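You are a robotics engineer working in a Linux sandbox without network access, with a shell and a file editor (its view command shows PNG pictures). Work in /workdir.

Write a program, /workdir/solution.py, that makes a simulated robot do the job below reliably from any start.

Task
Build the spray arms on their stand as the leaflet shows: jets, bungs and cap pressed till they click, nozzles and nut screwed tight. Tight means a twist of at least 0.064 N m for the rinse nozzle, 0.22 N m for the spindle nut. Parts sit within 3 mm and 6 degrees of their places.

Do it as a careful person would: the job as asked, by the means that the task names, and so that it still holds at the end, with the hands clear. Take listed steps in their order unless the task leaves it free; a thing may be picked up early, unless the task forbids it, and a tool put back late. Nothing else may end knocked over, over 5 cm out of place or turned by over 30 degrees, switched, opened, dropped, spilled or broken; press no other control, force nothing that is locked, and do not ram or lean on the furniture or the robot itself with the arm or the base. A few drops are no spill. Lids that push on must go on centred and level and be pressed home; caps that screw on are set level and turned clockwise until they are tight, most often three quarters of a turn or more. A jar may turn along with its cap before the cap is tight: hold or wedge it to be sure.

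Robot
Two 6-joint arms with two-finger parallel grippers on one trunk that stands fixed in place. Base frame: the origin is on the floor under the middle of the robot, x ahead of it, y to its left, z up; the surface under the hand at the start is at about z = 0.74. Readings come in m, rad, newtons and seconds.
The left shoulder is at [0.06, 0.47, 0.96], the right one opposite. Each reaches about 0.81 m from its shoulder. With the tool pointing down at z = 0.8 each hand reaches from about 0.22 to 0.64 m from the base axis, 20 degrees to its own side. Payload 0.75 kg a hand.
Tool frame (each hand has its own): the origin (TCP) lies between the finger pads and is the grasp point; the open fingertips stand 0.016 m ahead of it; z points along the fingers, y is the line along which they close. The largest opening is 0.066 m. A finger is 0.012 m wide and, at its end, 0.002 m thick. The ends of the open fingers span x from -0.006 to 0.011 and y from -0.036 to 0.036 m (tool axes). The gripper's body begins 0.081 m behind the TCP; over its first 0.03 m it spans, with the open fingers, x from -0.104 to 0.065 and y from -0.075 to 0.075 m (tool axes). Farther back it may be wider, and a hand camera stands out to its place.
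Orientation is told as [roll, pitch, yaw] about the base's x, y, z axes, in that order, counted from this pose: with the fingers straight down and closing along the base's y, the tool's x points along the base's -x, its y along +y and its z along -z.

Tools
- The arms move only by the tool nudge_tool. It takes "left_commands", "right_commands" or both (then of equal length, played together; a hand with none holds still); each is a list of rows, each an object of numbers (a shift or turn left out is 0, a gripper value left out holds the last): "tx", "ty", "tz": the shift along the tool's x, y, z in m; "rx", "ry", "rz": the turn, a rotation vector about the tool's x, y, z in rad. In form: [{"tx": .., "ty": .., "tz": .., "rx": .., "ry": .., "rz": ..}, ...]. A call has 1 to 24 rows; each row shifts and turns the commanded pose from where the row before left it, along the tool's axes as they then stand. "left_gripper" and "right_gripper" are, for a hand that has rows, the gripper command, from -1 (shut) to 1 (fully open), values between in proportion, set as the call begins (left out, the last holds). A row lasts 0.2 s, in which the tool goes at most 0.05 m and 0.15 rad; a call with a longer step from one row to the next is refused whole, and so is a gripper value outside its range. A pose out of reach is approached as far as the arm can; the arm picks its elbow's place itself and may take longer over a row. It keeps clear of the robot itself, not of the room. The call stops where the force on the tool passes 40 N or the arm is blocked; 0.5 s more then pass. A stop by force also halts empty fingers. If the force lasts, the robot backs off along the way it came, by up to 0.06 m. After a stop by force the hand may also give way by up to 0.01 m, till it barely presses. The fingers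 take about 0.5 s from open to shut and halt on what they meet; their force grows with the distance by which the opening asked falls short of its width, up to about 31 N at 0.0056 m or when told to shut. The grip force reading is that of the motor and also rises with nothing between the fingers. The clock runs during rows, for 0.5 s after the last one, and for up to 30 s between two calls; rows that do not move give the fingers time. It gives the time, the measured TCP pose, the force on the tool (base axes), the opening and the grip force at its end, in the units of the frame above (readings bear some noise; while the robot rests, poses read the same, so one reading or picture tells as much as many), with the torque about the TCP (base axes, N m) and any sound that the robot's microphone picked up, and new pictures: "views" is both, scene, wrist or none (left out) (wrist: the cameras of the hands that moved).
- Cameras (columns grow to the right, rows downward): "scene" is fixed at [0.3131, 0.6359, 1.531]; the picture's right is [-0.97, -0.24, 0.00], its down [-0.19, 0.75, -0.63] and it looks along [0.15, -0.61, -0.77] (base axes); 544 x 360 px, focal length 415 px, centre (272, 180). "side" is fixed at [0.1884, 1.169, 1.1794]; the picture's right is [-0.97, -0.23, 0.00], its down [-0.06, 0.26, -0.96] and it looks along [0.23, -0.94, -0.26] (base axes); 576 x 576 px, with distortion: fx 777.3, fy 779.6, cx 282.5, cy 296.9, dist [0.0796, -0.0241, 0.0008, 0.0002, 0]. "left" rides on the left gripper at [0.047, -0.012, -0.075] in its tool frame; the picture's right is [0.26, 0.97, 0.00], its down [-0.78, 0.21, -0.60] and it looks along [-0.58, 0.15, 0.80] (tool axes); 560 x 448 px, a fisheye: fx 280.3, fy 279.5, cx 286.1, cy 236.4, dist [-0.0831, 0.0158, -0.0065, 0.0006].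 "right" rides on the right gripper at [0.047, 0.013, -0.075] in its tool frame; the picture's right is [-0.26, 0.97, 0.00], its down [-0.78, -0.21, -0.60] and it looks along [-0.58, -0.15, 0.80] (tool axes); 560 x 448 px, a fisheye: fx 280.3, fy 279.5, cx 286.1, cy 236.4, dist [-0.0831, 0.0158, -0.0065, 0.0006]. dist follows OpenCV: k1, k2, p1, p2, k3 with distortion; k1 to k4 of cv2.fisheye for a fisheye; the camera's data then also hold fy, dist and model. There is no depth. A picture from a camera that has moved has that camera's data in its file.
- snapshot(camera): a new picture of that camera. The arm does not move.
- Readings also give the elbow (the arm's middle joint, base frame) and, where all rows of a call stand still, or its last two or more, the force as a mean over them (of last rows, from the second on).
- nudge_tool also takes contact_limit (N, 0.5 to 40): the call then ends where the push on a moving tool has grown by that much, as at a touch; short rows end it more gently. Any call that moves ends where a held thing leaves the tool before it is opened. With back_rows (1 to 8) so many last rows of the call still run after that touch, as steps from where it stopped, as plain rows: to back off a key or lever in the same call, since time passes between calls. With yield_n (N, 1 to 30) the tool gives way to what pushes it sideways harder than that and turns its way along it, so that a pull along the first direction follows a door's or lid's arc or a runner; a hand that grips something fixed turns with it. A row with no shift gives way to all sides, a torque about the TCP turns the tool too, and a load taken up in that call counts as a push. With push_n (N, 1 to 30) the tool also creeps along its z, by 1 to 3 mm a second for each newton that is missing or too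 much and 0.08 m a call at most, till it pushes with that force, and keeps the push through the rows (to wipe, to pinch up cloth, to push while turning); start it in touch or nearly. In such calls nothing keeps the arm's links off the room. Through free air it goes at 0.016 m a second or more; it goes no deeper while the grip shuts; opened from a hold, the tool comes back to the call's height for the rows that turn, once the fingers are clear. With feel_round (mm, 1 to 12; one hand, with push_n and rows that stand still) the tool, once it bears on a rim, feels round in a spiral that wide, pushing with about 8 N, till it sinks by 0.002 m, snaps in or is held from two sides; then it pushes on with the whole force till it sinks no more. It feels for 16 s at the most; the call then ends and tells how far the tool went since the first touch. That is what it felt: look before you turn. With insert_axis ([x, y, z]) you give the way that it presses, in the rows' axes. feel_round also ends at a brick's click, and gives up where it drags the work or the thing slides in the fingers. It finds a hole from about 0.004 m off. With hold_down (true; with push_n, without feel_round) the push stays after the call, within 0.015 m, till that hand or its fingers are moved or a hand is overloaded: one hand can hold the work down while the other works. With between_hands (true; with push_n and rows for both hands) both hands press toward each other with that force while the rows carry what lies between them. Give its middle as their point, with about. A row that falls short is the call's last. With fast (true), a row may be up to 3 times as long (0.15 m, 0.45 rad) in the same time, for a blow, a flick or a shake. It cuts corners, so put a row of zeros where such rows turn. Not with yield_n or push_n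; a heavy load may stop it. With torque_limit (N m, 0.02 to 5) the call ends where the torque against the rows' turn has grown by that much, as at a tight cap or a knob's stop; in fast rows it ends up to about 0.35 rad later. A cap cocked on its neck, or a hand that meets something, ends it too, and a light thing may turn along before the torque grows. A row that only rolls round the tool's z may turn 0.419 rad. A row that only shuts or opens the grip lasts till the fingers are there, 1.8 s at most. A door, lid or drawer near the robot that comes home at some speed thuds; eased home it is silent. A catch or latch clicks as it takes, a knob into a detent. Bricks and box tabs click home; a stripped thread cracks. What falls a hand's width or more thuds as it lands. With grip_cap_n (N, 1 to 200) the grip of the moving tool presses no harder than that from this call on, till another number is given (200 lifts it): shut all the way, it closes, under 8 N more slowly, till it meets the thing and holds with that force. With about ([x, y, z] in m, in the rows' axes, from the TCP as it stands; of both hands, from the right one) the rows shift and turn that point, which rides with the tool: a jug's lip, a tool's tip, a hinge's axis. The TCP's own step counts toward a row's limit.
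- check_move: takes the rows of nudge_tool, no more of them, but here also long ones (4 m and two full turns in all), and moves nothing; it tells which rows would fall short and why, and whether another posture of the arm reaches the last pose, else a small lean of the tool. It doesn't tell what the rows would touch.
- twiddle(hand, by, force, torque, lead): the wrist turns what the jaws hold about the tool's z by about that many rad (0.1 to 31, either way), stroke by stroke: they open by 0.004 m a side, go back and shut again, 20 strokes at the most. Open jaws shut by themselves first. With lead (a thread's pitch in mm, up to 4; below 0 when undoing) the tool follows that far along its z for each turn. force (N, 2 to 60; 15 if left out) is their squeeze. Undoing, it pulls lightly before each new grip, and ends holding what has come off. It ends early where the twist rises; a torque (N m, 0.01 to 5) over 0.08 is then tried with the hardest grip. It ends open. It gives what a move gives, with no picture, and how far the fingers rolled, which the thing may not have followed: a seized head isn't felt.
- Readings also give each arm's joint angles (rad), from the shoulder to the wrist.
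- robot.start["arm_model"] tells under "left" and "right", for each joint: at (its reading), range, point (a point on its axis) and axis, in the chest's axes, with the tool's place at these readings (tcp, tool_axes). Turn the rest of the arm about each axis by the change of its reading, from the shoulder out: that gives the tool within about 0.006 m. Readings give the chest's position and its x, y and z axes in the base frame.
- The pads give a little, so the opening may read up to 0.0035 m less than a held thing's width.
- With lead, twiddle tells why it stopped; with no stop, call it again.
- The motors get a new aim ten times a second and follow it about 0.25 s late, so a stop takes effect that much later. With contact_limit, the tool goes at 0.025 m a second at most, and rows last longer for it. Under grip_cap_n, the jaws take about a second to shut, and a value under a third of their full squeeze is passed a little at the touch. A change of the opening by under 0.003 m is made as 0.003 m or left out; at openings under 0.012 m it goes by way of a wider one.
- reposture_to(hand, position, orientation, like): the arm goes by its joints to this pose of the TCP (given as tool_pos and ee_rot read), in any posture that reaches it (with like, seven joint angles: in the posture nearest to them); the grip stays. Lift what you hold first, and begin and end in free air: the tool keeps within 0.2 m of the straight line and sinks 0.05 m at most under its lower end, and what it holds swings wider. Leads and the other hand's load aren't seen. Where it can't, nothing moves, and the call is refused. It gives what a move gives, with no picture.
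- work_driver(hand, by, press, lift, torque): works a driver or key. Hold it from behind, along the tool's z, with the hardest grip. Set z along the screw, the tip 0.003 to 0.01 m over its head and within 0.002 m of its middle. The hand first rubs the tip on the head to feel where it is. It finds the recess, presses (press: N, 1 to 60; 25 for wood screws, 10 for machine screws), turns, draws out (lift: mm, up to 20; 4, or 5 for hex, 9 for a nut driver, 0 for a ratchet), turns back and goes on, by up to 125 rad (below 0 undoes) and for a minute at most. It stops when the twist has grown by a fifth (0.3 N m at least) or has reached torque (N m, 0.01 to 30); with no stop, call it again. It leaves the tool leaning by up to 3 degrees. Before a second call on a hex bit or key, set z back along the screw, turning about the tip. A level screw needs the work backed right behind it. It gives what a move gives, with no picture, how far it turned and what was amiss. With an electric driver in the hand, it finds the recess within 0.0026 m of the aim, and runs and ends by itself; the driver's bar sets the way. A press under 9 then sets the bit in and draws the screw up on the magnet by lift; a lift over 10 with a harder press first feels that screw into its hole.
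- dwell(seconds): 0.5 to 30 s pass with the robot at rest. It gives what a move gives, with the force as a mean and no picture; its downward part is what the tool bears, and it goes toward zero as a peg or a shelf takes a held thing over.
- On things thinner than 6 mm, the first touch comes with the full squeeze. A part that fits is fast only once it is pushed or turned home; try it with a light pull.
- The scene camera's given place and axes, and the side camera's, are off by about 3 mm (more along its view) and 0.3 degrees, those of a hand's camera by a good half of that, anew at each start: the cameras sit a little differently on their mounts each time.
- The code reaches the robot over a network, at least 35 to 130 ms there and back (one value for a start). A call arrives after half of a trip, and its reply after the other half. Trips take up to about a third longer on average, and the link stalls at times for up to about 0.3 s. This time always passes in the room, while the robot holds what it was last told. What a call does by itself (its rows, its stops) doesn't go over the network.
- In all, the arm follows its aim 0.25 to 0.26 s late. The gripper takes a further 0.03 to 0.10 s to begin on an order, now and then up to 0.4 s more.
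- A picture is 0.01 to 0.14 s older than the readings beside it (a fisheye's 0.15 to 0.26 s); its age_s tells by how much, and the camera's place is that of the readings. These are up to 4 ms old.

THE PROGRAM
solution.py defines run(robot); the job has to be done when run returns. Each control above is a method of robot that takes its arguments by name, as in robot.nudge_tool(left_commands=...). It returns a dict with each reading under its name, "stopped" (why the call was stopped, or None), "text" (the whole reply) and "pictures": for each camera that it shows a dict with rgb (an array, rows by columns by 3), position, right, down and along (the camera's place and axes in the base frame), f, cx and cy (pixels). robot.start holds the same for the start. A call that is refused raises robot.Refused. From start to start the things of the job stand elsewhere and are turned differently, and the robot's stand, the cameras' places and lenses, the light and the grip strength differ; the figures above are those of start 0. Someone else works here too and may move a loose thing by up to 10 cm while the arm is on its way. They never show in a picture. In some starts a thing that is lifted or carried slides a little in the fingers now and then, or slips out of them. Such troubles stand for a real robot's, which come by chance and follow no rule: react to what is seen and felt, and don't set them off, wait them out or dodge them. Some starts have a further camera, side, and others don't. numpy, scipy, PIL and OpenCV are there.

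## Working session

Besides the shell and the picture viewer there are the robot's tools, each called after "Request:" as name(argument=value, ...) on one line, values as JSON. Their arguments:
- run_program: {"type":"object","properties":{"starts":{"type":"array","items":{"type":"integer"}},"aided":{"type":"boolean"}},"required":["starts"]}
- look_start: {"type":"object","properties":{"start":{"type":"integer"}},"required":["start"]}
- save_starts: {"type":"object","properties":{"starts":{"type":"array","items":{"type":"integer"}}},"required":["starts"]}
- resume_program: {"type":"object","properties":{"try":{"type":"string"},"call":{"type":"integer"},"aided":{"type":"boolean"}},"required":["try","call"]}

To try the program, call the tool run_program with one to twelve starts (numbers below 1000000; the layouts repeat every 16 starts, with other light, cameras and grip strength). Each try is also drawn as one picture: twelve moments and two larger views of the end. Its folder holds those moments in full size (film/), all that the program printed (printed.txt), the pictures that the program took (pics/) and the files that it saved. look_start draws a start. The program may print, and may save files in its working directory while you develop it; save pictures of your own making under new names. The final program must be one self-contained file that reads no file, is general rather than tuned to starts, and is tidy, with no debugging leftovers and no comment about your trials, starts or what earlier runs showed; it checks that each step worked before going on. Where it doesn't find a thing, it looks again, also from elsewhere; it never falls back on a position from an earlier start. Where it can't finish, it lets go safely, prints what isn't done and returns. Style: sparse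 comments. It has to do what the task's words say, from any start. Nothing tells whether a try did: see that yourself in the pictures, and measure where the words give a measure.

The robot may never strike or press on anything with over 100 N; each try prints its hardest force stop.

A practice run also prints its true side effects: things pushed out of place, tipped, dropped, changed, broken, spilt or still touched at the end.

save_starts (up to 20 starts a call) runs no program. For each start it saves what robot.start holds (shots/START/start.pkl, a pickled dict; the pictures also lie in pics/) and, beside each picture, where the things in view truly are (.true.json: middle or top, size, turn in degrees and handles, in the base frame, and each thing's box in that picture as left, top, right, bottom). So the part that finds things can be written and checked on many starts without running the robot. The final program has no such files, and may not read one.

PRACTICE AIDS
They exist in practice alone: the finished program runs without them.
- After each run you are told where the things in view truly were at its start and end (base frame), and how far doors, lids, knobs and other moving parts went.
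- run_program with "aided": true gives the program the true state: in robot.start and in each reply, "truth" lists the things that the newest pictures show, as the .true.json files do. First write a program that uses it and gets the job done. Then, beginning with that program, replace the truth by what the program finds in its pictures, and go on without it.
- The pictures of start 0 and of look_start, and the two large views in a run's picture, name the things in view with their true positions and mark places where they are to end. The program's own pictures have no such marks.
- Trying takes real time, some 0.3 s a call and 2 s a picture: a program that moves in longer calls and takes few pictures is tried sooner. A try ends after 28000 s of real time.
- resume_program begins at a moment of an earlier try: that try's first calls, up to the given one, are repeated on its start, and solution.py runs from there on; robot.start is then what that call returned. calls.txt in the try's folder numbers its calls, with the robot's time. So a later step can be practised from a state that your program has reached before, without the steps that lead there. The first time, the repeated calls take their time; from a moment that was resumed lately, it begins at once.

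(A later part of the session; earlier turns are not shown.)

```bash
cd /workdir && for k in jet nozzle cap nut; do echo $k; for d in runs/028_start*; do awk -v k="insert . goal $k" '$0~k{p=1} /examine/{p=0} p&&/lead/{l=$0} p&&/sunk/{print l, $0}' $d/log.txt | sed 's/  */ /g; s/ w[0-9.]* g[0-9]*//; s/lead//' ; done | paste - - | head -36; done
```

```text
jet
  [ 1.2 -0.4 -10. ] F[-4. 6. 3.] sunk [0.1 0.9 1.7]	  [ 1.1 -0.5 -7.6] F[-4. 6. 3.] sunk [-0.2 2.4 3.8]
  [ 0.5 -1.1 -10.7] F[-2. 5. 1.] sunk [0.5 1.2 1.2]	  [ 0.9 -2.2 -7.1] F[-6. 11. 11.] sunk [1.4 1.7 6.1]
  [ 0.1 -1.5 -11.1] F[-1. 5. 2.] sunk [0.5 0.1 1.6]	  [ 1.6 -0.3 -9.9] F[-2. 2. 3.] sunk [-0.5 0.2 1.4]
  [ 1.3 -0.8 -7.2] F[-7. 6. 8.] sunk [0.9 2.1 5.5]	  [ 0.9 -0.1 -11.5] F[-2. 2. 3.] sunk [-0.2 -0. 1. ]
  [ 1.4 -0.7 -6. ] F[-7. 7. 8.] sunk [1. 1.7 5.6]	  [ 0.7 -0.4 -11. ] F[-4. 3. 2.] sunk [-0.3 0.2 1. ]
  [ -0.3 0.1 -11.6] F[-6. 6. 3.] sunk [-0.1 0.8 0.9]	  [ 2.2 -0.1 -11. ] F[-7. 7. 3.] sunk [-0. 0.7 1.3]
  [ 0.9 -1.4 -5.1] F[-2. 4. 8.] sunk [1. 0.9 6.3]	  [ 0.8 -0.8 -10.6] F[-4. 5. 1.] sunk [-0.1 -0.9 1.6]
  [ 0.2 -1.4 -10.2] F[-5. 10. 4.] sunk [0.9 0.5 2.1]	  [ 0.4 -1.2 -11.3] F[-4. 7. 3.] sunk [0.3 1. 0.8]
  [ 1. -0.1 -8.4] F[-4. 3. 3.] sunk [0.4 1. 4.5]	  [ 1.1 -1.1 -5.9] F[-6. 7. 8.] sunk [1.1 1.7 6.3]
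  [ 0.4 0.5 -10.7] F[-2. 4. 1.] sunk [-0.2 -0.8 1.3]	  [ 1.2 -0.9 -8. ] F[-5. 5. 7.] sunk [0.7 1.7 5.3]
  [ 1.2 -0.3 -7.2] F[-7. 7. 10.] sunk [0.4 1.1 5.7]	  [ 1.8 -1. -11.6] F[-3. 5. 2.] sunk [-0.5 0.2 1. ]
  [ 3.8 -5.5 -1. ] F[-7. 9. 22.] sunk [ 8.7 5.8 18.3]	  [ 2.7 -4.6 -1.6] F[-10. 10. 29.] sunk [ 6.4 4.2 17. ]
  [ 0.2 -3.1 -5.6] F[-13. 14. 30.] sunk [ 5.4 -0.1 10.4]	  [ -0.2 -0.8 -11. ] F[-4. 8. 4.] sunk [0.5 0.1 1.5]
  [ 1. 0.6 -10.9] F[-2. 5. 2.] sunk [0.5 0.1 1.5]	  [ 1.2 0.6 -11.4] F[-2. 5. 2.] sunk [-0. 0.7 1.3]
  [ 1.5 0.6 -11.8] F[-4. 5. 1.] sunk [ 0.3 -1.2 0.4]	  [ 0.4 -0.6 -12.6] F[-4. 5. 2.] sunk [-0.9 -0.7 -0. ]
  [-0.2 0.5 -9.5] F[-3. 3. 1.] sunk [0.2 0.5 1.6]	  [ 0.1 0.3 -11.2] F[-2. 4. 1.] sunk [0.5 0.5 1.4]
  [ 1.4 -0.2 -11.2] F[-4. -3. 4.] sunk [ 0.8 -0.4 0.7]	  [ 0.9 0.9 -12.6] F[-3. -1. 1.] sunk [0.2 0.7 0.1]
  [ 1.2 -0.5 -11.9] F[-4. 4. 3.] sunk [-0.6 -1.1 1.1]	  [ 0.4 -0.1 -11.6] F[-4. 4. 3.] sunk [ 0.1 -0.8 1. ]
  [ 1.3 -0.9 -11.2] F[-2. 3. 2.] sunk [-0.3 -0.5 1. ]	  [ 1.2 -0.9 -5.9] F[-6. 8. 6.] sunk [-1.1 -1. 6.1]
  [ 0.3 -0.6 -3.3] F[-3. 6. 6.] sunk [ 0.5 -2.6 8. ]	  [ 2.1 -1.3 -10.1] F[-4. 7. 3.] sunk [-0.2 0.4 1.5]
  [ 0.8 0.8 -10.3] F[-5. 5. 4.] sunk [ 0. -0.8 1.1]	  [ 0. -0.7 -10.2] F[-2. 4. 1.] sunk [-0.4 -0.1 1. ]
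  [ -0.4 0.4 -11. ] F[-4. 4. 0.] sunk [ 0.7 -0.6 0.6]	  [ 0.3 0.3 -10.9] F[-2. 3. 1.] sunk [0.5 0.6 0.9]
  [ 1.1 -1.4 -4.6] F[-4. 7. 8.] sunk [ 1.2 -1.3 6.6]	  [ 1.1 -0.7 -9.3] F[-1. 2. 0.] sunk [-0.3 0.2 1.9]
  [ -0. 1.4 -11.2] F[-6. -6. 3.] sunk [0. 1.4 0.9]	  [ 1.4 0.1 -11.3] F[-5. 4. 2.] sunk [ 0.7 -1.4 1. ]
  [ -0.8 0.3 -11.3] F[-5. 3. 3.] sunk [0.2 0.6 1. ]	  [ 0.3 -0.9 -6.2] F[-2. 6. 7.] sunk [ 2.7 -0.3 5.8]
  [ 1.4 0. -11.6] F[-2. 4. 1.] sunk [ 0.9 -0.1 1.2]	  [ 2. -1.9 -6.2] F[-3. 7. 7.] sunk [ 3.1 -2.6 5.7]
  [ 0.3 -0.3 -12.6] F[-3. 4. 1.] sunk [ 0.3 -0.8 -0.7]	  [ 1.2 -0.1 -11.1] F[-3. 6. 1.] sunk [ 1.4 -1.1 1. ]
  [ 2.9 -1.9 -5.4] F[-4. 3. 7.] sunk [ 3.8 -1. 7.2]	  [-0.2 -0. -9.5] F[-2. 0. 2.] sunk [ 0.3 -0.3 2.4]
  [-0.5 -0.7 -8.8] F[-2. 2. 1.] sunk [-0.6 0.3 2. ]	  [ 2.6 -1.9 -5.2] F[-3. 3. 6.] sunk [ 3.8 -1.3 7.1]
  [ 0.7 -0.5 -6.5] F[-2. 1. 3.] sunk [-0.4 -1. 4.1]	  [ 0.8 0.6 -11. ] F[-2. 4. 3.] sunk [ 0.6 -0.4 1.3]
  [ 0.3 -1.4 -11.1] F[-3. 6. 4.] sunk [ 0.6 -0.6 1.5]	  [ 0.9 -0.8 -10.9] F[-4. 4. 4.] sunk [-0.2 -0.2 1.6]
  [ 1.3 0.3 -10.6] F[-4. 2. 2.] sunk [0.2 0.5 1.2]	  [ 1. -2.5 -5. ] F[-7. 5. 7.] sunk [ 1.3 -1.8 6.4]
  [ 0.4 -1.3 -10.9] F[-6. 4. 3.] sunk [ 0.6 -0.9 1. ]	  [ 0.5 0.3 -10.2] F[-6. 6. 5.] sunk [0.2 0.2 1.5]
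  [ 1.3 1.2 -13.5] F[-4. 5. 3.] sunk [0.7 0.7 1.1]	  [ 0.8 0. -11.4] F[-3. 2. 1.] sunk [-0. 0.4 1.4]
  [ 1.4 -0.7 -10.3] F[-2. 3. -0.] sunk [0.6 0.8 1.9]	  [ 2.9 -2.3 -5.5] F[-6. 6. 4.] sunk [2.2 4.6 6.5]
  [ 1.9 -1.7 -6.1] F[-4. 6. 7.] sunk [1.4 3.1 6.5]	  [ 1.4 -1.9 -5.8] F[-3. 6. 6.] sunk [0.8 2.9 6.5]
nozzle
  [ -0.2 -0.2 -10. ] F[-3. -5. 2.] sunk [-0.3 -0. 2.9]	  [-0.1 1.2 -7.6] F[-1. -2. 1.] sunk [-0.1 0.7 3.5]
  [ 0.9 1.2 -3.9] F[-4. -4. 4.] sunk [-1.3 2.5 7. ]	  [ 0.4 0.5 -9.5] F[-5. -5. 2.] sunk [0.1 1. 2.5]
  [ 1.5 0.9 -8.8] F[-3. -6. 1.] sunk [0.5 1. 2.9]	  [ 0.2 1.5 -8.7] F[-2. -6. 2.] sunk [0.1 1.7 4. ]
  [-0.4 0.7 -9. ] F[-4. -5. 3.] sunk [0.2 1.1 3.1]	  [ 0.8 -0.2 -10.1] F[-3. -5. 3.] sunk [ 0.9 -0.2 2.7]
  [ -0.2 1. -10.2] F[-2. -2. 2.] sunk [0.2 0.8 2.5]	  [ 0.3 1. -10.5] F[-4. -7. 4.] sunk [-0.1 1.1 2.7]
  [-1.1 0.6 -9.6] F[-2. -4. 5.] sunk [-0.3 -0.2 3.3]	  [ 0. 0. -9.2] F[-5. -7. 0.] sunk [-0.3 0.2 2.1]
  [ 0.5 2.1 -9.6] F[-7. -6. 0.] sunk [-0.2 2.1 2.4]	  [-0.2 2.2 -9.4] F[-4. -4. 6.] sunk [ 0.4 -1.5 3.2]
  [ 0.9 0.7 -9.2] F[-4. -6. 6.] sunk [-0.1 0.1 3.1]	  [ 0.1 0.9 -9.5] F[-6. -5. 1.] sunk [-0. -1. 2.3]
  [ 1.8 2. -5.5] F[-6. -5. 5.] sunk [-0.9 -2.1 7.3]	  [ 0.3 0.6 -9.1] F[-4. -3. 2.] sunk [ 0.1 -0.2 2.9]
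  [-0.1 1.2 -9.7] F[-1. -3. 4.] sunk [-0.2 -1.1 3.2]	  [ 0.2 0.7 -8.7] F[-2. -4. 2.] sunk [ 0.1 -0.1 3.5]
  [ 0.9 -0.3 -10.4] F[-3. -2. 2.] sunk [-0. -1.3 2.8]	  [ 0.4 1.2 -9.7] F[-3. -7. 4.] sunk [-1.2 -0.8 2.6]
  [ 0.2 -0.2 -9.6] F[-0. -2. 2.] sunk [0.4 0.5 2.5]	  [ 0.1 0.1 -10.6] F[-2. -3. 1.] sunk [ 0.4 -0.4 2. ]
  [ 1.1 2.5 -6.3] F[-2. -6. 5.] sunk [3.9 0.8 6.6]	  [ 0.1 1. -9.6] F[-1. -5. 4.] sunk [0.9 0.6 2. ]
  [ 0.1 0.5 -8.3] F[-1. -2. 2.] sunk [0.2 0.1 3.1]	  [ 0.7 0.8 -9.6] F[-3. -4. 2.] sunk [ 0.9 -0.9 2.5]
  [ -0.4 0.1 -11. ] F[-2. -5. 3.] sunk [0.4 0. 2.4]	  [-1.6 -0.1 -8.5] F[-1. -4. 1.] sunk [0.2 0.4 2.2]
  [ -0.3 0.1 -10.7] F[-3. -1. 2.] sunk [-0.4 -0.2 1.9]	  [ 0.2 1.2 -9.2] F[-4. -5. 3.] sunk [ 1. -0.3 2.6]
  [ 0.3 0.4 -8.8] F[-3. -6. 2.] sunk [ 0.9 -0.3 2.3]	  [ 0.2 1.4 -9.2] F[-3. -6. 2.] sunk [ 0.7 -0.5 2.8]
  [ 0.4 0.8 -8.3] F[-2. -4. 1.] sunk [ 0.5 -0.3 2.7]	  [-1.3 0.6 -9.6] F[-3. -4. 3.] sunk [-0. 0. 2.7]
  [ 0.6 1.4 -10.9] F[-5. -8. 4.] sunk [0.2 1.7 2.3]	  [ -0.1 1.3 -10.6] F[-4. -5. 2.] sunk [0.7 1.9 3.9]
  [ 0.7 1.6 -9.7] F[1. 1. 0.] sunk [0.4 1.8 3.8]	  [ -1.1 -0.7 -10.4] F[-1. -3. 2.] sunk [ 1. -0. 2.3]
  [ 1.3 1.2 -8.7] F[-2. -4. 2.] sunk [ 0.6 -0.9 2.6]	  [ 1.2 1.7 -6.8] F[-5. -9. 7.] sunk [ 1.7 -0.6 6.1]
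  [-0.3 1. -8.3] F[-4. -5. 3.] sunk [0.5 0. 3.3]	  [-0.8 1.3 -8.9] F[-1. -3. 1.] sunk [ 0.2 -0.5 2.7]
cap
  [ 0.4 1. -5.4] F[-2. -4. 7.] sunk [-3. -0.3 10.1]	  [ -0. 0.4 -12.3] F[-4. -5. 1.] sunk [-0.1 -0.2 2. ]
  [-0.6 1.7 -5. ] F[-3. -5. 7.] sunk [-2.5 -0.9 9.9]	  [ -0.7 1.2 -11.4] F[-3. -4. -0.] sunk [-0.5 -1. 2.1]
  [ -0.2 -0.3 -12.7] F[-4. -6. -1.] sunk [-0.1 0. 1.7]	  [ -0.3 -0.3 -12.4] F[-2. -3. 2.] sunk [-0.3 -0.2 2.6]
  [ -0.2 0.5 -11.1] F[-3. -6. 0.] sunk [-0.6 0.2 2.4]	  [ 0.9 1.2 -4.6] F[-5. -5. 6.] sunk [-2.2 0.5 10.2]
  [ -1.2 0.9 -11.1] F[-3. -3. 0.] sunk [ 0.3 -0.7 3.4]	
nut
  [ 1. 1.4 -5. ] F[-6. -6. 7.] sunk [-2.8 -0.4 28.9]	  [-0.4 1.1 -8.3] F[-0. 0. 1.] sunk [-0.9 -0.5 24.6]
  [ 0.1 0.8 -10.9] F[-2. -3. 1.] sunk [-0.8 0.1 22.1]	  [ 1.1 2.1 -5.1] F[-3. -5. 7.] sunk [-2.6 1. 29.4]
  [ -0. 1.4 -11.3] F[-1. -2. 0.] sunk [-0.4 0.4 22.5]	  [ 0.7 0.5 -11.5] F[-2. -4. -0.] sunk [ 1. -0. 21.6]
  [ 0.1 1.1 -11.8] F[-1. -3. 1.] sunk [ 0.4 1.3 22.1]	  [ -0.6 1.2 -10.8] F[-4. -5. -0.] sunk [-0.5 0.7 21.5]
  [ 0.6 0.8 -8.3] F[-2. -3. 0.] sunk [ 1. 1.5 25.9]	  [ 1.1 0.7 -6.8] F[-2. -2. 1.] sunk [-0.6 0.9 25.1]
```

```bash
cd /workdir && cat > sh.sh <<'EOF'
#!/bin/bash
awk -v a="--- $2" -v b="--- $3" 'index($0,a)==1{p=1} index($0,b)==1{p=0} p' /workdir/runs/$1/log.txt | cut -c1-${4:-140}
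EOF
chmod +x sh.sh; ./sh.sh 028_start2 s033 s037 120| head -90; ./sh.sh 028_start15 s029 s031 120
```

```text
--- s033 call 745 t 1593 cpu 101
pick R nut(630,-274,747 t0 h0 tr1) 2  @745 1593s
  fit#139 pick 0.86 91 [ -0.5  -0.5   0.7  -3.2 -29.5  -0. ] 
  settle [-2.  -1.2 -2.3] [-0.8 -0.7 -0.5] [0.9 1.2 0.9] [-0.6 -0.6 -0.7]
  grip 29.0 w32.4 g18 F[-5. -2.  2.]
  fit#140 check_held 0.86 63 [  0.   -0.1  -0.2   3.1 -20.7  -0.5] 
  -> True [630,-273,792 y10 t10] cost 0.3
place R goal nut x0 z92  @753 1612s
  fit#141 check_held 0.94 66 [-0.5 -0.   0.  -0.5 -3.8  0.1] 
  fit#142 fit_stand 0.85 819 [ 0.3  0.2  2.3 -2.4  4.   0.7 -0.2  0.3 -1.9] [-0.1 -0.2 -0.4 -1.3  0.3 -0.6  0.   0.3]
  insert R goal nut x0 z92 [369,32,830 y88 t0] False  @754 1617s
    settle [-0.2 -1.2 -1.5] [ 0.6 -0.6 -0.1]
    lead [  0.7   0.5 -11.5] w32.2 g18 F[-2. -4. -0.]
    sunk [ 1.  -0.  21.6]
    -> True [ 0.5 -0.5  9.3] [370,34,862 y58 t9] w32.4 g18 F[5. 8. 2.]
  grip 41.9 w42.3 g0 F[-1. -2. -1.]
  examine R goal nut x0 z92  @760 1626s
    fit#143 fit_stand 0.89 1301 [-0.3  0.1  1.  -0.4 -0.7  0.9 -0.1 -0.3 -0.7] [-0.3  0.2 -1.  -0.4  0.7 -0.1 -0.8  4. ]
    fit#144 behold 0.84 84 [  0.1  -0.   -1.5 -10.7  -3.1  -0. ] 
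    => filled True done False proud 8.4 []
--- s034 call 761 t 1628 cpu 104
screw goal nut x0 z92  @761 1628s
  best_stroke  [L,R] nut(369,32,848 t0 h88 tr1) R  @761 1628s
    -> [L,0,8.2,2.44]
  fit#145 fit_stand 0.89 1047 [ 0.7 -1.1  0.2  2.3  5.5 -0.1  1.1  0.7  0.4] [-0.2 -0.2 -0.5 -1.6  0.4 -0.4 -0.8  4.1]
  settle [-0.7  0.2  1.7]
  grip 29.0 w32.7 g18 F[-4.  4.  2.]
  twist 0.035 w32.7 g18 F[-1.  1. -0.] [ 0.7 -0.4 -2.2]
  twist 0.081 w32.7 g18 F[-1.  2. -0.] [ 0.6 -0.6 -2.5]
  twist -0.022 w32.7 g18 F[ 4. -6.  1.] [ 0.3 -0.5 -3.1]
  twist 0.001 w32.7 g18 F[ 4. -6.  0.] [ 0.4 -0.7 -3.5]
  grip 46.2 w46.7 g0 F[ 4. -4. -1.]
  settle [-0.8  0.5  0.8] ok
  grip 29.0 w32.7 g20 F[ 3. -4. -0.]
  twist 0.040 w32.4 g20 F[-0.  2.  1.] [ 0.2 -0.6 -1.1]
  twist 0.020 w32.4 g20 F[-2.  1.  1.] [ 0.4 -0.6 -1.4]
  twist 0.043 w32.4 g20 F[ 6. -8. -0.] [ 0.2 -0.5 -2.1]
  twist 0.016 w32.4 g20 F[ 5. -7.  0.] [ 0.2 -0.5 -2.5]
  grip 46.2 w46.5 g0 F[ 2. -2. -2.]
  settle [-0.2  0.   1. ] ok
  grip 29.0 w32.4 g20 F[ 4. -4. -0.]
  twist 0.083 w32.4 g20 F[ 1. -1.  2.] [ 0.5 -0.2 -1.1]
  twist 0.037 w32.4 g19 F[-1.  1.  1.] [ 0.7 -1.  -1.4]
  twist 0.083 w32.4 g20 F[ 5. -8.  0.] [ 0.1 -0.7 -2. ]
  twist 0.046 w32.2 g20 F[ 4. -6.  1.] [-0.  -0.3 -2.4]
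  grip 46.2 w46.2 g0 F[ 4. -5. -0.]
  settle [-0.7  0.5  0.5] ok
  grip 29.0 w32.4 g20 F[ 5. -7.  0.]
  twist 0.026 w32.2 g20 F[-2.  1.  2.] [ 0.2 -0.5 -1. ]
  twist 0.041 w32.2 g20 F[ 1. -1.  1.] [ 0.2 -0.2 -1.2]
  twist 0.062 w32.2 g20 F[ 5. -8.  1.] [ 0.5 -0.7 -1.9]
  twist 0.020 w32.2 g20 F[ 6. -8.  0.] [ 0.3 -0.8 -2.2]
  grip 46.2 w46.2 g0 F[ 3. -4. -1.]
  settle [ 0.2 -0.   0.2] ok
  grip 29.0 w32.2 g20 F[ 3. -5.  0.]
  twist 0.036 w32.2 g20 F[-2.  2.  2.] [ 1.1 -0.2 -0.7]
  twist 0.049 w32.2 g20 F[ 1. -1.  4.] [ 0.8 -1.3 -1. ]
  twist 0.062 w32.2 g20 F[ 4. -5.  0.] [-0.4 -1.  -1.6]
  twist 0.023 w32.2 g20 F[ 4. -7. -0.] [-0.6 -0.  -1.9]
  grip 46.2 w46.2 g0 F[ 3. -6.  0.]
  settle [-0.7 -0.6  0.4] ok
  grip 29.0 w32.2 g20 F[ 5. -6.  0.]
  twist 0.033 w32.2 g20 F[-2.  2.  2.] [ 1.1 -0.4 -0.6]
  twist 0.076 w32.2 g20 F[-0.  0.  1.] [ 0.9 -1.  -0.9]
  twist 0.062 w32.2 g20 F[ 3. -4.  1.] [-0.4 -1.  -1.3]
  twist 0.016 w32.2 g21 F[ 3. -6.  1.] [-0.5 -0.1 -1.7]
  grip 46.2 w46.2 g0 F[ 3. -5.  0.]
  settle [-0.5  0.5  0.8] ok
  grip 29.0 w32.2 g18 F[ 5. -6. -0.]
  twist 0.044 w32.2 g18 F[-2.  1.  1.] [-0.  -0.3 -0.9]
  twist 0.134 w32.2 g18 F[-1.  0.  1.] [ 0.3 -0.3 -1.2]
  grip 46.2 w46.2 g0 F[-0.  1.  1.]
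  settle [-0.3 -0.3  1.4] ok
  grip 29.0 w32.9 g19 F[ 4. -4.  0.]
  twist 0.150 w30.1 g8 F[ 5. -3. -0.] [11.2  5.4 -2.1]
  grip 46.2 w46.2 g0 F[-0.  1.  1.]
  settle [-1.3 -0.2  0.3] ok
  grip 29.0 w32.9 g18 F[ 5. -6. -0.]
  twist 0.151 w29.7 g4 F[ 5. -2. -1.] [12.1  6.  -1.9]
  grip 46.2 w46.7 g0 F[-1.  1. -0.]
  settle [-0.2 -0.4 -0.1] ok
  grip 29.0 w32.9 g18 F[ 4. -4.  0.]
  twist 0.483 w31.7 g16 F[ 2.  1. -0.] [ 9.4  5.3 -1.4]
  grip 46.2 w45.8 g0 F[-2.  4.  0.]
  settle [ 0.1 -0.7  1. ] ok
  grip 29.0 w32.7 g20 F[ 4. -4.  1.]
  twist 0.455 w32.9 g27 F[-2.  2.  3.] [-0.   0.6 -1.7]
  grip 46.2 w46.0 g0 F[-3.  3. -1.]
  settle [-0.3 -0.4 -0. ] ok
  grip 29.0 w32.7 g20 F[ 5. -6.  0.]
--- s029 call 495 t 1155 cpu 85
screw goal nozzle x-58 z6  @495 1155s
  best_stroke  [L,R] nozzle(490,-78,830 t0 h174 tr1) R  @495 1155s
    -> [R,0,3.49,-2.09]
  fit#127 fit_stand 0.92 873 [-0.4  0.6  0.4 -6.1 -2.7 -1.2 -0.6 -0.4  0.3] [ 0.3 -0.6 -0.4 -2.9  0.3 -0.2 -0.6  2.2]
  settle [-1.2 -3.6 -4.9] [-0.1 -0.3 -1. ]
  grip 9.0 w17.4 g27 F[-5. -4.  0.]
  twist -0.020 w17.4 g28 F[ 1.  1. 11.] [-0.2  0.   0. ]
  twist 0.048 w17.4 g28 F[ 5.  5. -0.] [-0.3  0.2 -0. ]
  twist 0.018 w17.4 g28 F[ 3.  3. -1.] [ 0.1  0.2 -0.4]
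  twist -0.028 w17.6 g28 F[6. 5. 0.] [ 0.2 -0.6 -0.5]
  grip 30.2 w30.7 g0 F[ 3.  2. -1.]
  settle [-0.4 -0.4 -0.1]
  grip 9.0 w17.4 g27 F[-4. -6.  0.]
  twist 0.056 w17.4 g27 F[-4. -4.  3.] [-0.3 -0.7 -0.8]
  twist 0.037 w17.6 g27 F[6. 7. 2.] [-0.7  0.4 -0.7]
  twist 0.038 w17.6 g27 F[ 3.  2. -3.] [ 0.1  0.5 -0.9]
  twist 0.019 w17.6 g28 F[ 6.  4. -2.] [ 0.4 -0.3 -1. ]
  grip 30.2 w30.7 g0 F[-1. -1. -0.]
  settle [-0.5 -1.3 -0.1]
  grip 9.0 w17.6 g28 F[2. 1. 2.]
  twist -0.016 w17.5 g28 F[-4. -4.  2.] [-0.2 -1.4 -0.4]
  twist -0.012 w17.5 g28 F[-0.  1. -3.] [-1.5 -0.2 -0.2]
  twist 0.006 w17.5 g28 F[ 6.  5. -5.] [-0.4  0.6 -0.7]
  twist 0.007 w17.5 g27 F[ 6.  6. -3.] [ 0.9 -0.  -0.6]
  grip 30.2 w30.5 g0 F[4. 4. 0.]
  settle [-0.9 -1.1  0.2]
  grip 9.0 w17.4 g27 F[1. 0. 1.]
  twist -0.003 w17.6 g28 F[-3. -2.  2.] [-0.2 -1.8 -1.2]
  twist 0.297 w17.6 g28 F[6. 6. 0.] [-1.6  0.1 -1.7]
  grip 30.2 w30.7 g0 F[ 1.  2. -0.]
  settle [-0.9 -1.8 -0.8] [-1.4 -1.6 -3.1] [1.6 2.3 1.3]
  grip 9.0 w17.6 g28 F[-6. -5.  0.]
  heard None stopped stopped in row 7 (right hand): the held thing left the tool; the commanded pose is now the measured
  !! Trouble the right arm fell short: stopped in row 7 (right hand): the held thing left the tool; the commanded pose i
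recover   @533 1234s
  grip 18.2 w18.8 g0 F[-1.  0.  0.]
--- s030 call 536 t 1238 cpu 87
screw goal nozzle x-58 z6  @536 1238s
  best_stroke  [L,R] nozzle(490,-78,830 t0 h174 tr1) R  @536 1238s
    -> [R,0,3.14,-2.09]
  fit#128 fit_stand 0.83 707 [-0.4  0.3  0.8 -6.2 -4.2 -0.2 -0.3 -0.4 -0.6] [ 0.5 -0.1 -0.8  1.8 -0.2  0.4 -0.2 -4.7]
  settle [ 0.4 -2.7  0.1] [0.8 0.4 0.1]
  grip 9.0 w17.5 g27 F[-5. -6. -1.]
  twist 0.296 w17.6 g27 F[-3. -2.  2.] [-1.2  0.1 -1.7]
  twist 0.253 w17.6 g27 F[6. 7. 0.] [-3.   1.1 -2.4]
  heard None stopped stopped in row 7 (right hand): the held thing left the tool; the commanded pose is now the measured
  !! Trouble the right arm fell short: stopped in row 7 (right hand): the held thing left the tool; the commanded pose i
recover   @543 1254s
  grip 17.6 w18.1 g0 F[-2. -3. -1.]
```

```bash
cd /workdir && wc -l src/* && cat src/a_base.py src/e_arm.py
```

```text
   116 src/a_base.py
    85 src/b_shape.py
   205 src/c_eye.py
    48 src/d_chain.py
   179 src/e_arm.py
   193 src/f_models.py
    83 src/g_cal.py
   182 src/h_look.py
   229 src/i_world.py
   235 src/j_plan.py
   491 src/k_job.py
  2046 total
"""Builds the spray arm set on its stand, in the order of the leaflet."""
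import contextlib
import itertools

import cv2
import numpy as np
from scipy import ndimage
from scipy.optimize import linear_sum_assignment
from scipy.spatial.transform import Rotation

MM = 1e-3
DEG = np.pi / 180
TABLE = 0.74
EX, EY, EZ = np.eye(3)
DOWN = np.diag([-1.0, 1.0, -1.0])
norm = np.linalg.norm
cv2.setNumThreads(1)


class Trouble(Exception):
    """A step did not work out."""


def unit(v):
    return v / (norm(v, axis=-1, keepdims=True) + 1e-12)


def turn(v):
    return cv2.Rodrigues(np.asarray(v, float))[0]


def turn_of(R):
    return Rotation.from_matrix(R).as_rotvec()


def spin(axis, angle):
    """Turns about a coordinate axis, for one angle or an array of them."""
    i, j = (axis + 1) % 3, (axis + 2) % 3
    R = np.zeros(np.shape(angle) + (3, 3))
    R[..., axis, axis] = 1
    R[..., i, i] = R[..., j, j] = np.cos(angle)
    R[..., j, i] = np.sin(angle)
    R[..., i, j] = -R[..., j, i]
    return R


def nearest_turn(M):
    U, _, V = np.linalg.svd(M)
    return U @ V


def turn_between(a, b):
    c = np.cross(a, b)
    if norm(c) < 1e-9:
        return np.eye(3) if a @ b > 0 else turn(np.pi * unit(np.cross(a, [0.6, 0.8, 0.01])))
    return turn(unit(c) * np.arctan2(norm(c), a @ b))


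def frame(p=(0, 0, 0), R=np.eye(3)):
    T = np.zeros(np.broadcast_shapes(np.shape(p)[:-1], R.shape[:-2]) + (4, 4))
    T[..., :3, :3], T[..., :3, 3], T[..., 3, 3] = R, p, 1
    return T


def flat(x, y, z, yaw):
    return frame((x, y, z), spin(2, yaw))


def inv(T):
    return frame(-T[:3, :3].T @ T[:3, 3], T[:3, :3].T)


def apply(T, P):
    return np.asarray(P) @ T[:3, :3].T + T[:3, 3]


def moved(T, d):
    """T shifted by d[:3] and turned by d[3:] about its own origin, in the outer axes."""
    M = T.copy()
    M[:3, 3] += d[:3]
    M[:3, :3] = turn(d[3:]) @ T[:3, :3]
    return M


def raised(T, height):
    return frame(T[..., :3, 3] + EZ * height, T[..., :3, :3])


def gap(A, B):
    return np.r_[A[:3, 3] - B[:3, 3], turn_of(A[:3, :3] @ B[:3, :3].T)]


def heading(v):
    return np.arctan2(v[..., 1], v[..., 0])


def along(a):
    return np.stack([np.cos(a), np.sin(a), np.zeros(np.shape(a))], -1)


def wrap(a, period=2 * np.pi):
    return (a + period / 2) % period - period / 2


def grid(*axes):
    return [a.ravel() for a in np.meshgrid(*axes, indexing="ij")]


def attitude(yaw, tilt):
    """The tool pointing down and by tilt toward the heading yaw. The fingers close level, across that heading."""
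    return spin(2, yaw) @ spin(1, -tilt) @ DOWN


def tool_at(point, R, offset):
    """The tool poses of attitude R that have their point offset at the given point."""
    return frame(point - (R @ np.asarray(offset)[..., None])[..., 0], R)
class Arm:
    """Moves a hand to true poses, allowing for the calibration and for the joints' friction."""

    BAND = np.array([3.0, 3.5, 7.7, 3.6, 5.2, 4.1]) * 1e-3
    RUN_UP = np.array([3.0, 0, 0, 4.0, -6.0, 5.0]) * 1e-3
    SAG = np.array([0, 0.0395, 0.030, 0.06, 0.06, 0])
    STIFFNESS = np.array([68.0, 270.0, 220.0, 60.0, 130.0, 12.0])

    def __init__(self, robot, side):
        self.robot, self.side = robot, side
        self.chain = Chain(robot.start["arm_model"][side], np.array(robot.start["chest position"]))
        self.offsets, self.trim = np.zeros(6), np.eye(4)
        self.take(robot.start)
        picture = robot.start["pictures"][side]
        self.mount = inv(self.reading) @ camera_pose(picture)
        self.aim, self.weight, self.sounds, self.gain = self.q, 0.0, "", np.ones(3, np.float32)

    def take(self, reply):
        side, self.reply = self.side, reply
        self.reading = frame(reply[side + "_tool_pos"],
                             Rotation.from_euler("xyz", reply[side + "_ee_rot"]).as_matrix() @ DOWN)
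        q = self.chain.from_readings(reply[side + "_joint angles"])
        J = self.chain.jacobian(q)
        noise = np.diag([0.25] * 3 + [1.2] * 3) ** 2
        self.q = q + J.T @ np.linalg.solve(J @ J.T + noise, gap(self.reading, self.chain.pose(q)))
        self.opening = reply[side + "_grip_width"]

    def pose_at(self, q):
        return self.chain.pose(q + self.offsets) @ self.trim

    @property
    def pose(self):
        return self.pose_at(self.q)

    def eye(self):
        eye = Eye(self.reply["pictures"][self.side], self.pose @ self.mount)
        eye.arm, eye.q, eye.opening = self, self.q, self.opening
        eye.mask(self.fingers(self.opening))
        return eye

    def fingers(self, opening):
        return [apply(inv(self.mount), (piece + EY * opening / 2) * (1, side, 1)) for side in (-1, 1) for piece in FINGER]

    def joints(self, T):
        return self.chain.joints(T @ inv(self.trim)) - self.offsets

    def give(self, q, force, point=(0, 0, 0)):
        """How far the joints' aims have to lead for a point of the tool to push with this force."""
        return force @ self.chain.jacobian(q, apply(self.chain.pose(q), point))[:3] / self.STIFFNESS

    def friction(self, q):
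        """The middle and the half width of the band of leads within which the joints stay at rest."""
        T = self.chain.pose(q)
        lead = self.SAG * self.chain.jacobian(q, T[:3, 3] - 0.12 * T[:3, 2])[2]
        if self.weight:
            lead = lead + self.give(q, EZ * self.weight)
        return lead, self.BAND + np.abs(lead) * (0, 0.6, 0, 0, 0, 0)

    def lead(self, q):
        return self.friction(q)[0]

    def sync(self):
        """Makes the commanded pose a known one again, without moving."""
        self.aim = self.q + self.lead(self.q)
        T = self.chain.pose(self.aim)
        with contextlib.suppress(self.robot.Refused):
            self.take(self.robot.reposture_to(
                hand=self.side, position=T[:3, 3].tolist(), like=list(self.reply[self.side + "_joint angles"]),
                orientation=Rotation.from_matrix(T[:3, :3] @ DOWN).as_euler("xyz").tolist()))

    def send(self, aims, opening=None, look=False, **more):
        """Plays the joint aims, one to a row."""
        if opening is not None:
            more[self.side + "_gripper"] = float(np.clip(opening / (33 * MM) - 1, -1, 1))
        rows, last = [], self.chain.pose(self.aim)
        for q in aims:
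            T = self.chain.pose(q)
            step = inv(last) @ T
            rows.append(dict(zip(("tx", "ty", "tz", "rx", "ry", "rz"),
                                 np.r_[step[:3, 3], turn_of(step[:3, :3])].tolist())))
            last = T
        for first in range(0, len(rows), 24):
            views = {"views": "wrist"} if look and first + 24 >= len(rows) else {}
            self.take(self.robot.nudge_tool(**{self.side + "_commands": rows[first:first + 24]}, **more, **views))
            self.sounds += str(self.reply.get("heard") or "")
            if self.reply["stopped"] or "out of reach" in self.reply["text"]:
                self.aim = self.q
                raise Trouble(f"the {self.side} arm fell short: {self.reply['stopped'] or 'out of reach'}")
        self.aim = aims[-1]

    def follow(self, path, rest=0, learn=True, push=0.0, **more):
        """Goes through the joint positions. Each aim leads by the dead band on the side that the joint moves to.

        The commanded pose drifts; learn corrects the idea of it by the miss, and suits moves that end in free air.
        """
        aims, last = [], self.q
        lead, band = self.friction(self.q)
        lean = np.clip((self.aim - self.q - lead) / band, -1, 1)
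        for q in path:
            lean = np.clip(lean + (q - last) / 0.0005, -1, 1)
            lead, band = self.friction(q)
            aims.append(q + lead + lean * band + (self.give(q, -EZ * push) if push else 0))
            last = q
        self.send(split(self.chain, self.aim, aims, 2.9 if more.get("fast") else 1) + aims[-1:] * rest, **more)
        if learn:
            self.aim = self.aim - 0.6 * np.clip(path[-1] - self.q, -0.015, 0.015)

    def line(self, goal, speed=0.03, start=None):
        path = [self.q if start is None else start]
        first = self.pose_at(path[0])
        d = gap(goal, first)
        for s in eased(max(norm(d[:3]), 0.25 * norm(d[3:])), speed):
            path.append(path[-1] + wrap(self.joints(moved(first, d * s)) - path[-1]))
        return list(np.clip(path[1:], self.chain.LOW - 0.1, self.chain.HIGH + 0.1))

    def arc(self, goal, speed=0.044, start=None):
        start = self.q if start is None else start
        d = self.joints(goal) - start
        size = max(norm(goal[:3, 3] - self.pose_at(start)[:3, 3]), 0.33 * np.abs(d[:5]).max(), 0.25 * abs(d[5]))
        return [start + d * s for s in eased(size, speed)]

    def sinking(self, q, point):
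        """The rates at which the three big joints lower a point of the tool. The wrist, which sticks, stays at rest."""
        return np.r_[np.linalg.solve(self.chain.jacobian(q, apply(self.chain.pose(q), point))[:3, :3], -EZ), 0, 0, 0]

    def settle(self, goal, point, tolerance, tries=4, **more):
        """Comes down to the pose, anew till a point of the tool is within a level and an upright tolerance."""
        q = self.line(goal)[-1]
        back = self.sinking(q, point) * 8 * MM + self.RUN_UP
        for _ in range(tries):
            miss = apply(goal, point) - apply(self.pose, point)
            if norm(miss[:2]) < tolerance[0] and abs(miss[2]) < tolerance[1]:
                break
            self.follow(self.line(self.pose_at(q - back), 0.01) + [q - back * share for share in (1, 0.5, 0.15, 0)], **more)

    def sink(self, point, depth):
        self.lead_to(self.aim + self.sinking(self.q, point) * depth, (0.3, 0.6, 1))

    def lead_to(self, aim, shares):
        self.send(split(self.chain, self.aim, [self.aim + (aim - self.aim) * share for share in shares]))

    def feel_down(self):
        """Feels round for the opening under what is held."""
        with contextlib.suppress(Trouble):
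            self.send([self.aim] * 2, push_n=8, feel_round=3, insert_axis=(-self.pose[2, :3]).tolist())
        self.sync()

    def twist(self):
        """The torque with which the wrist turns clockwise."""
        return (self.aim[5] - self.q[5] - self.BAND[5]) * self.STIFFNESS[5]

    def grip(self, opening):
        self.send([self.aim], opening)


def camera_pose(picture):
    return frame(picture["position"], nearest_turn(np.array([picture["right"], picture["down"], picture["along"]]).T))


def eased(length, speed):
    """Shares of a way, one to a row, that slow down toward its end."""
    left, step = [0.0], max(0.2 * speed, min(speed, 1.5 * MM))
    while left[-1] + 1.3 * step < length:
        left.append(left[-1] + step)
        step = min(2.5 * step, speed)
    return [1 - d / max(length, 1e-9) for d in left[::-1]]


def split(chain, start, aims, scale=1):
    """The aims, with more of them put in where a step is too long for one row."""
    out = []
    for q in aims:
        d = gap(chain.pose(q), chain.pose(start))
        n = int(max(norm(d[:3]) / 0.045, norm(d[3:]) / 0.135, np.abs(q - start).max() / 0.2) / scale) + 1
        out += [start + (q - start) * (k + 1) / n for k in range(n)]
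        start = q
    return out
```

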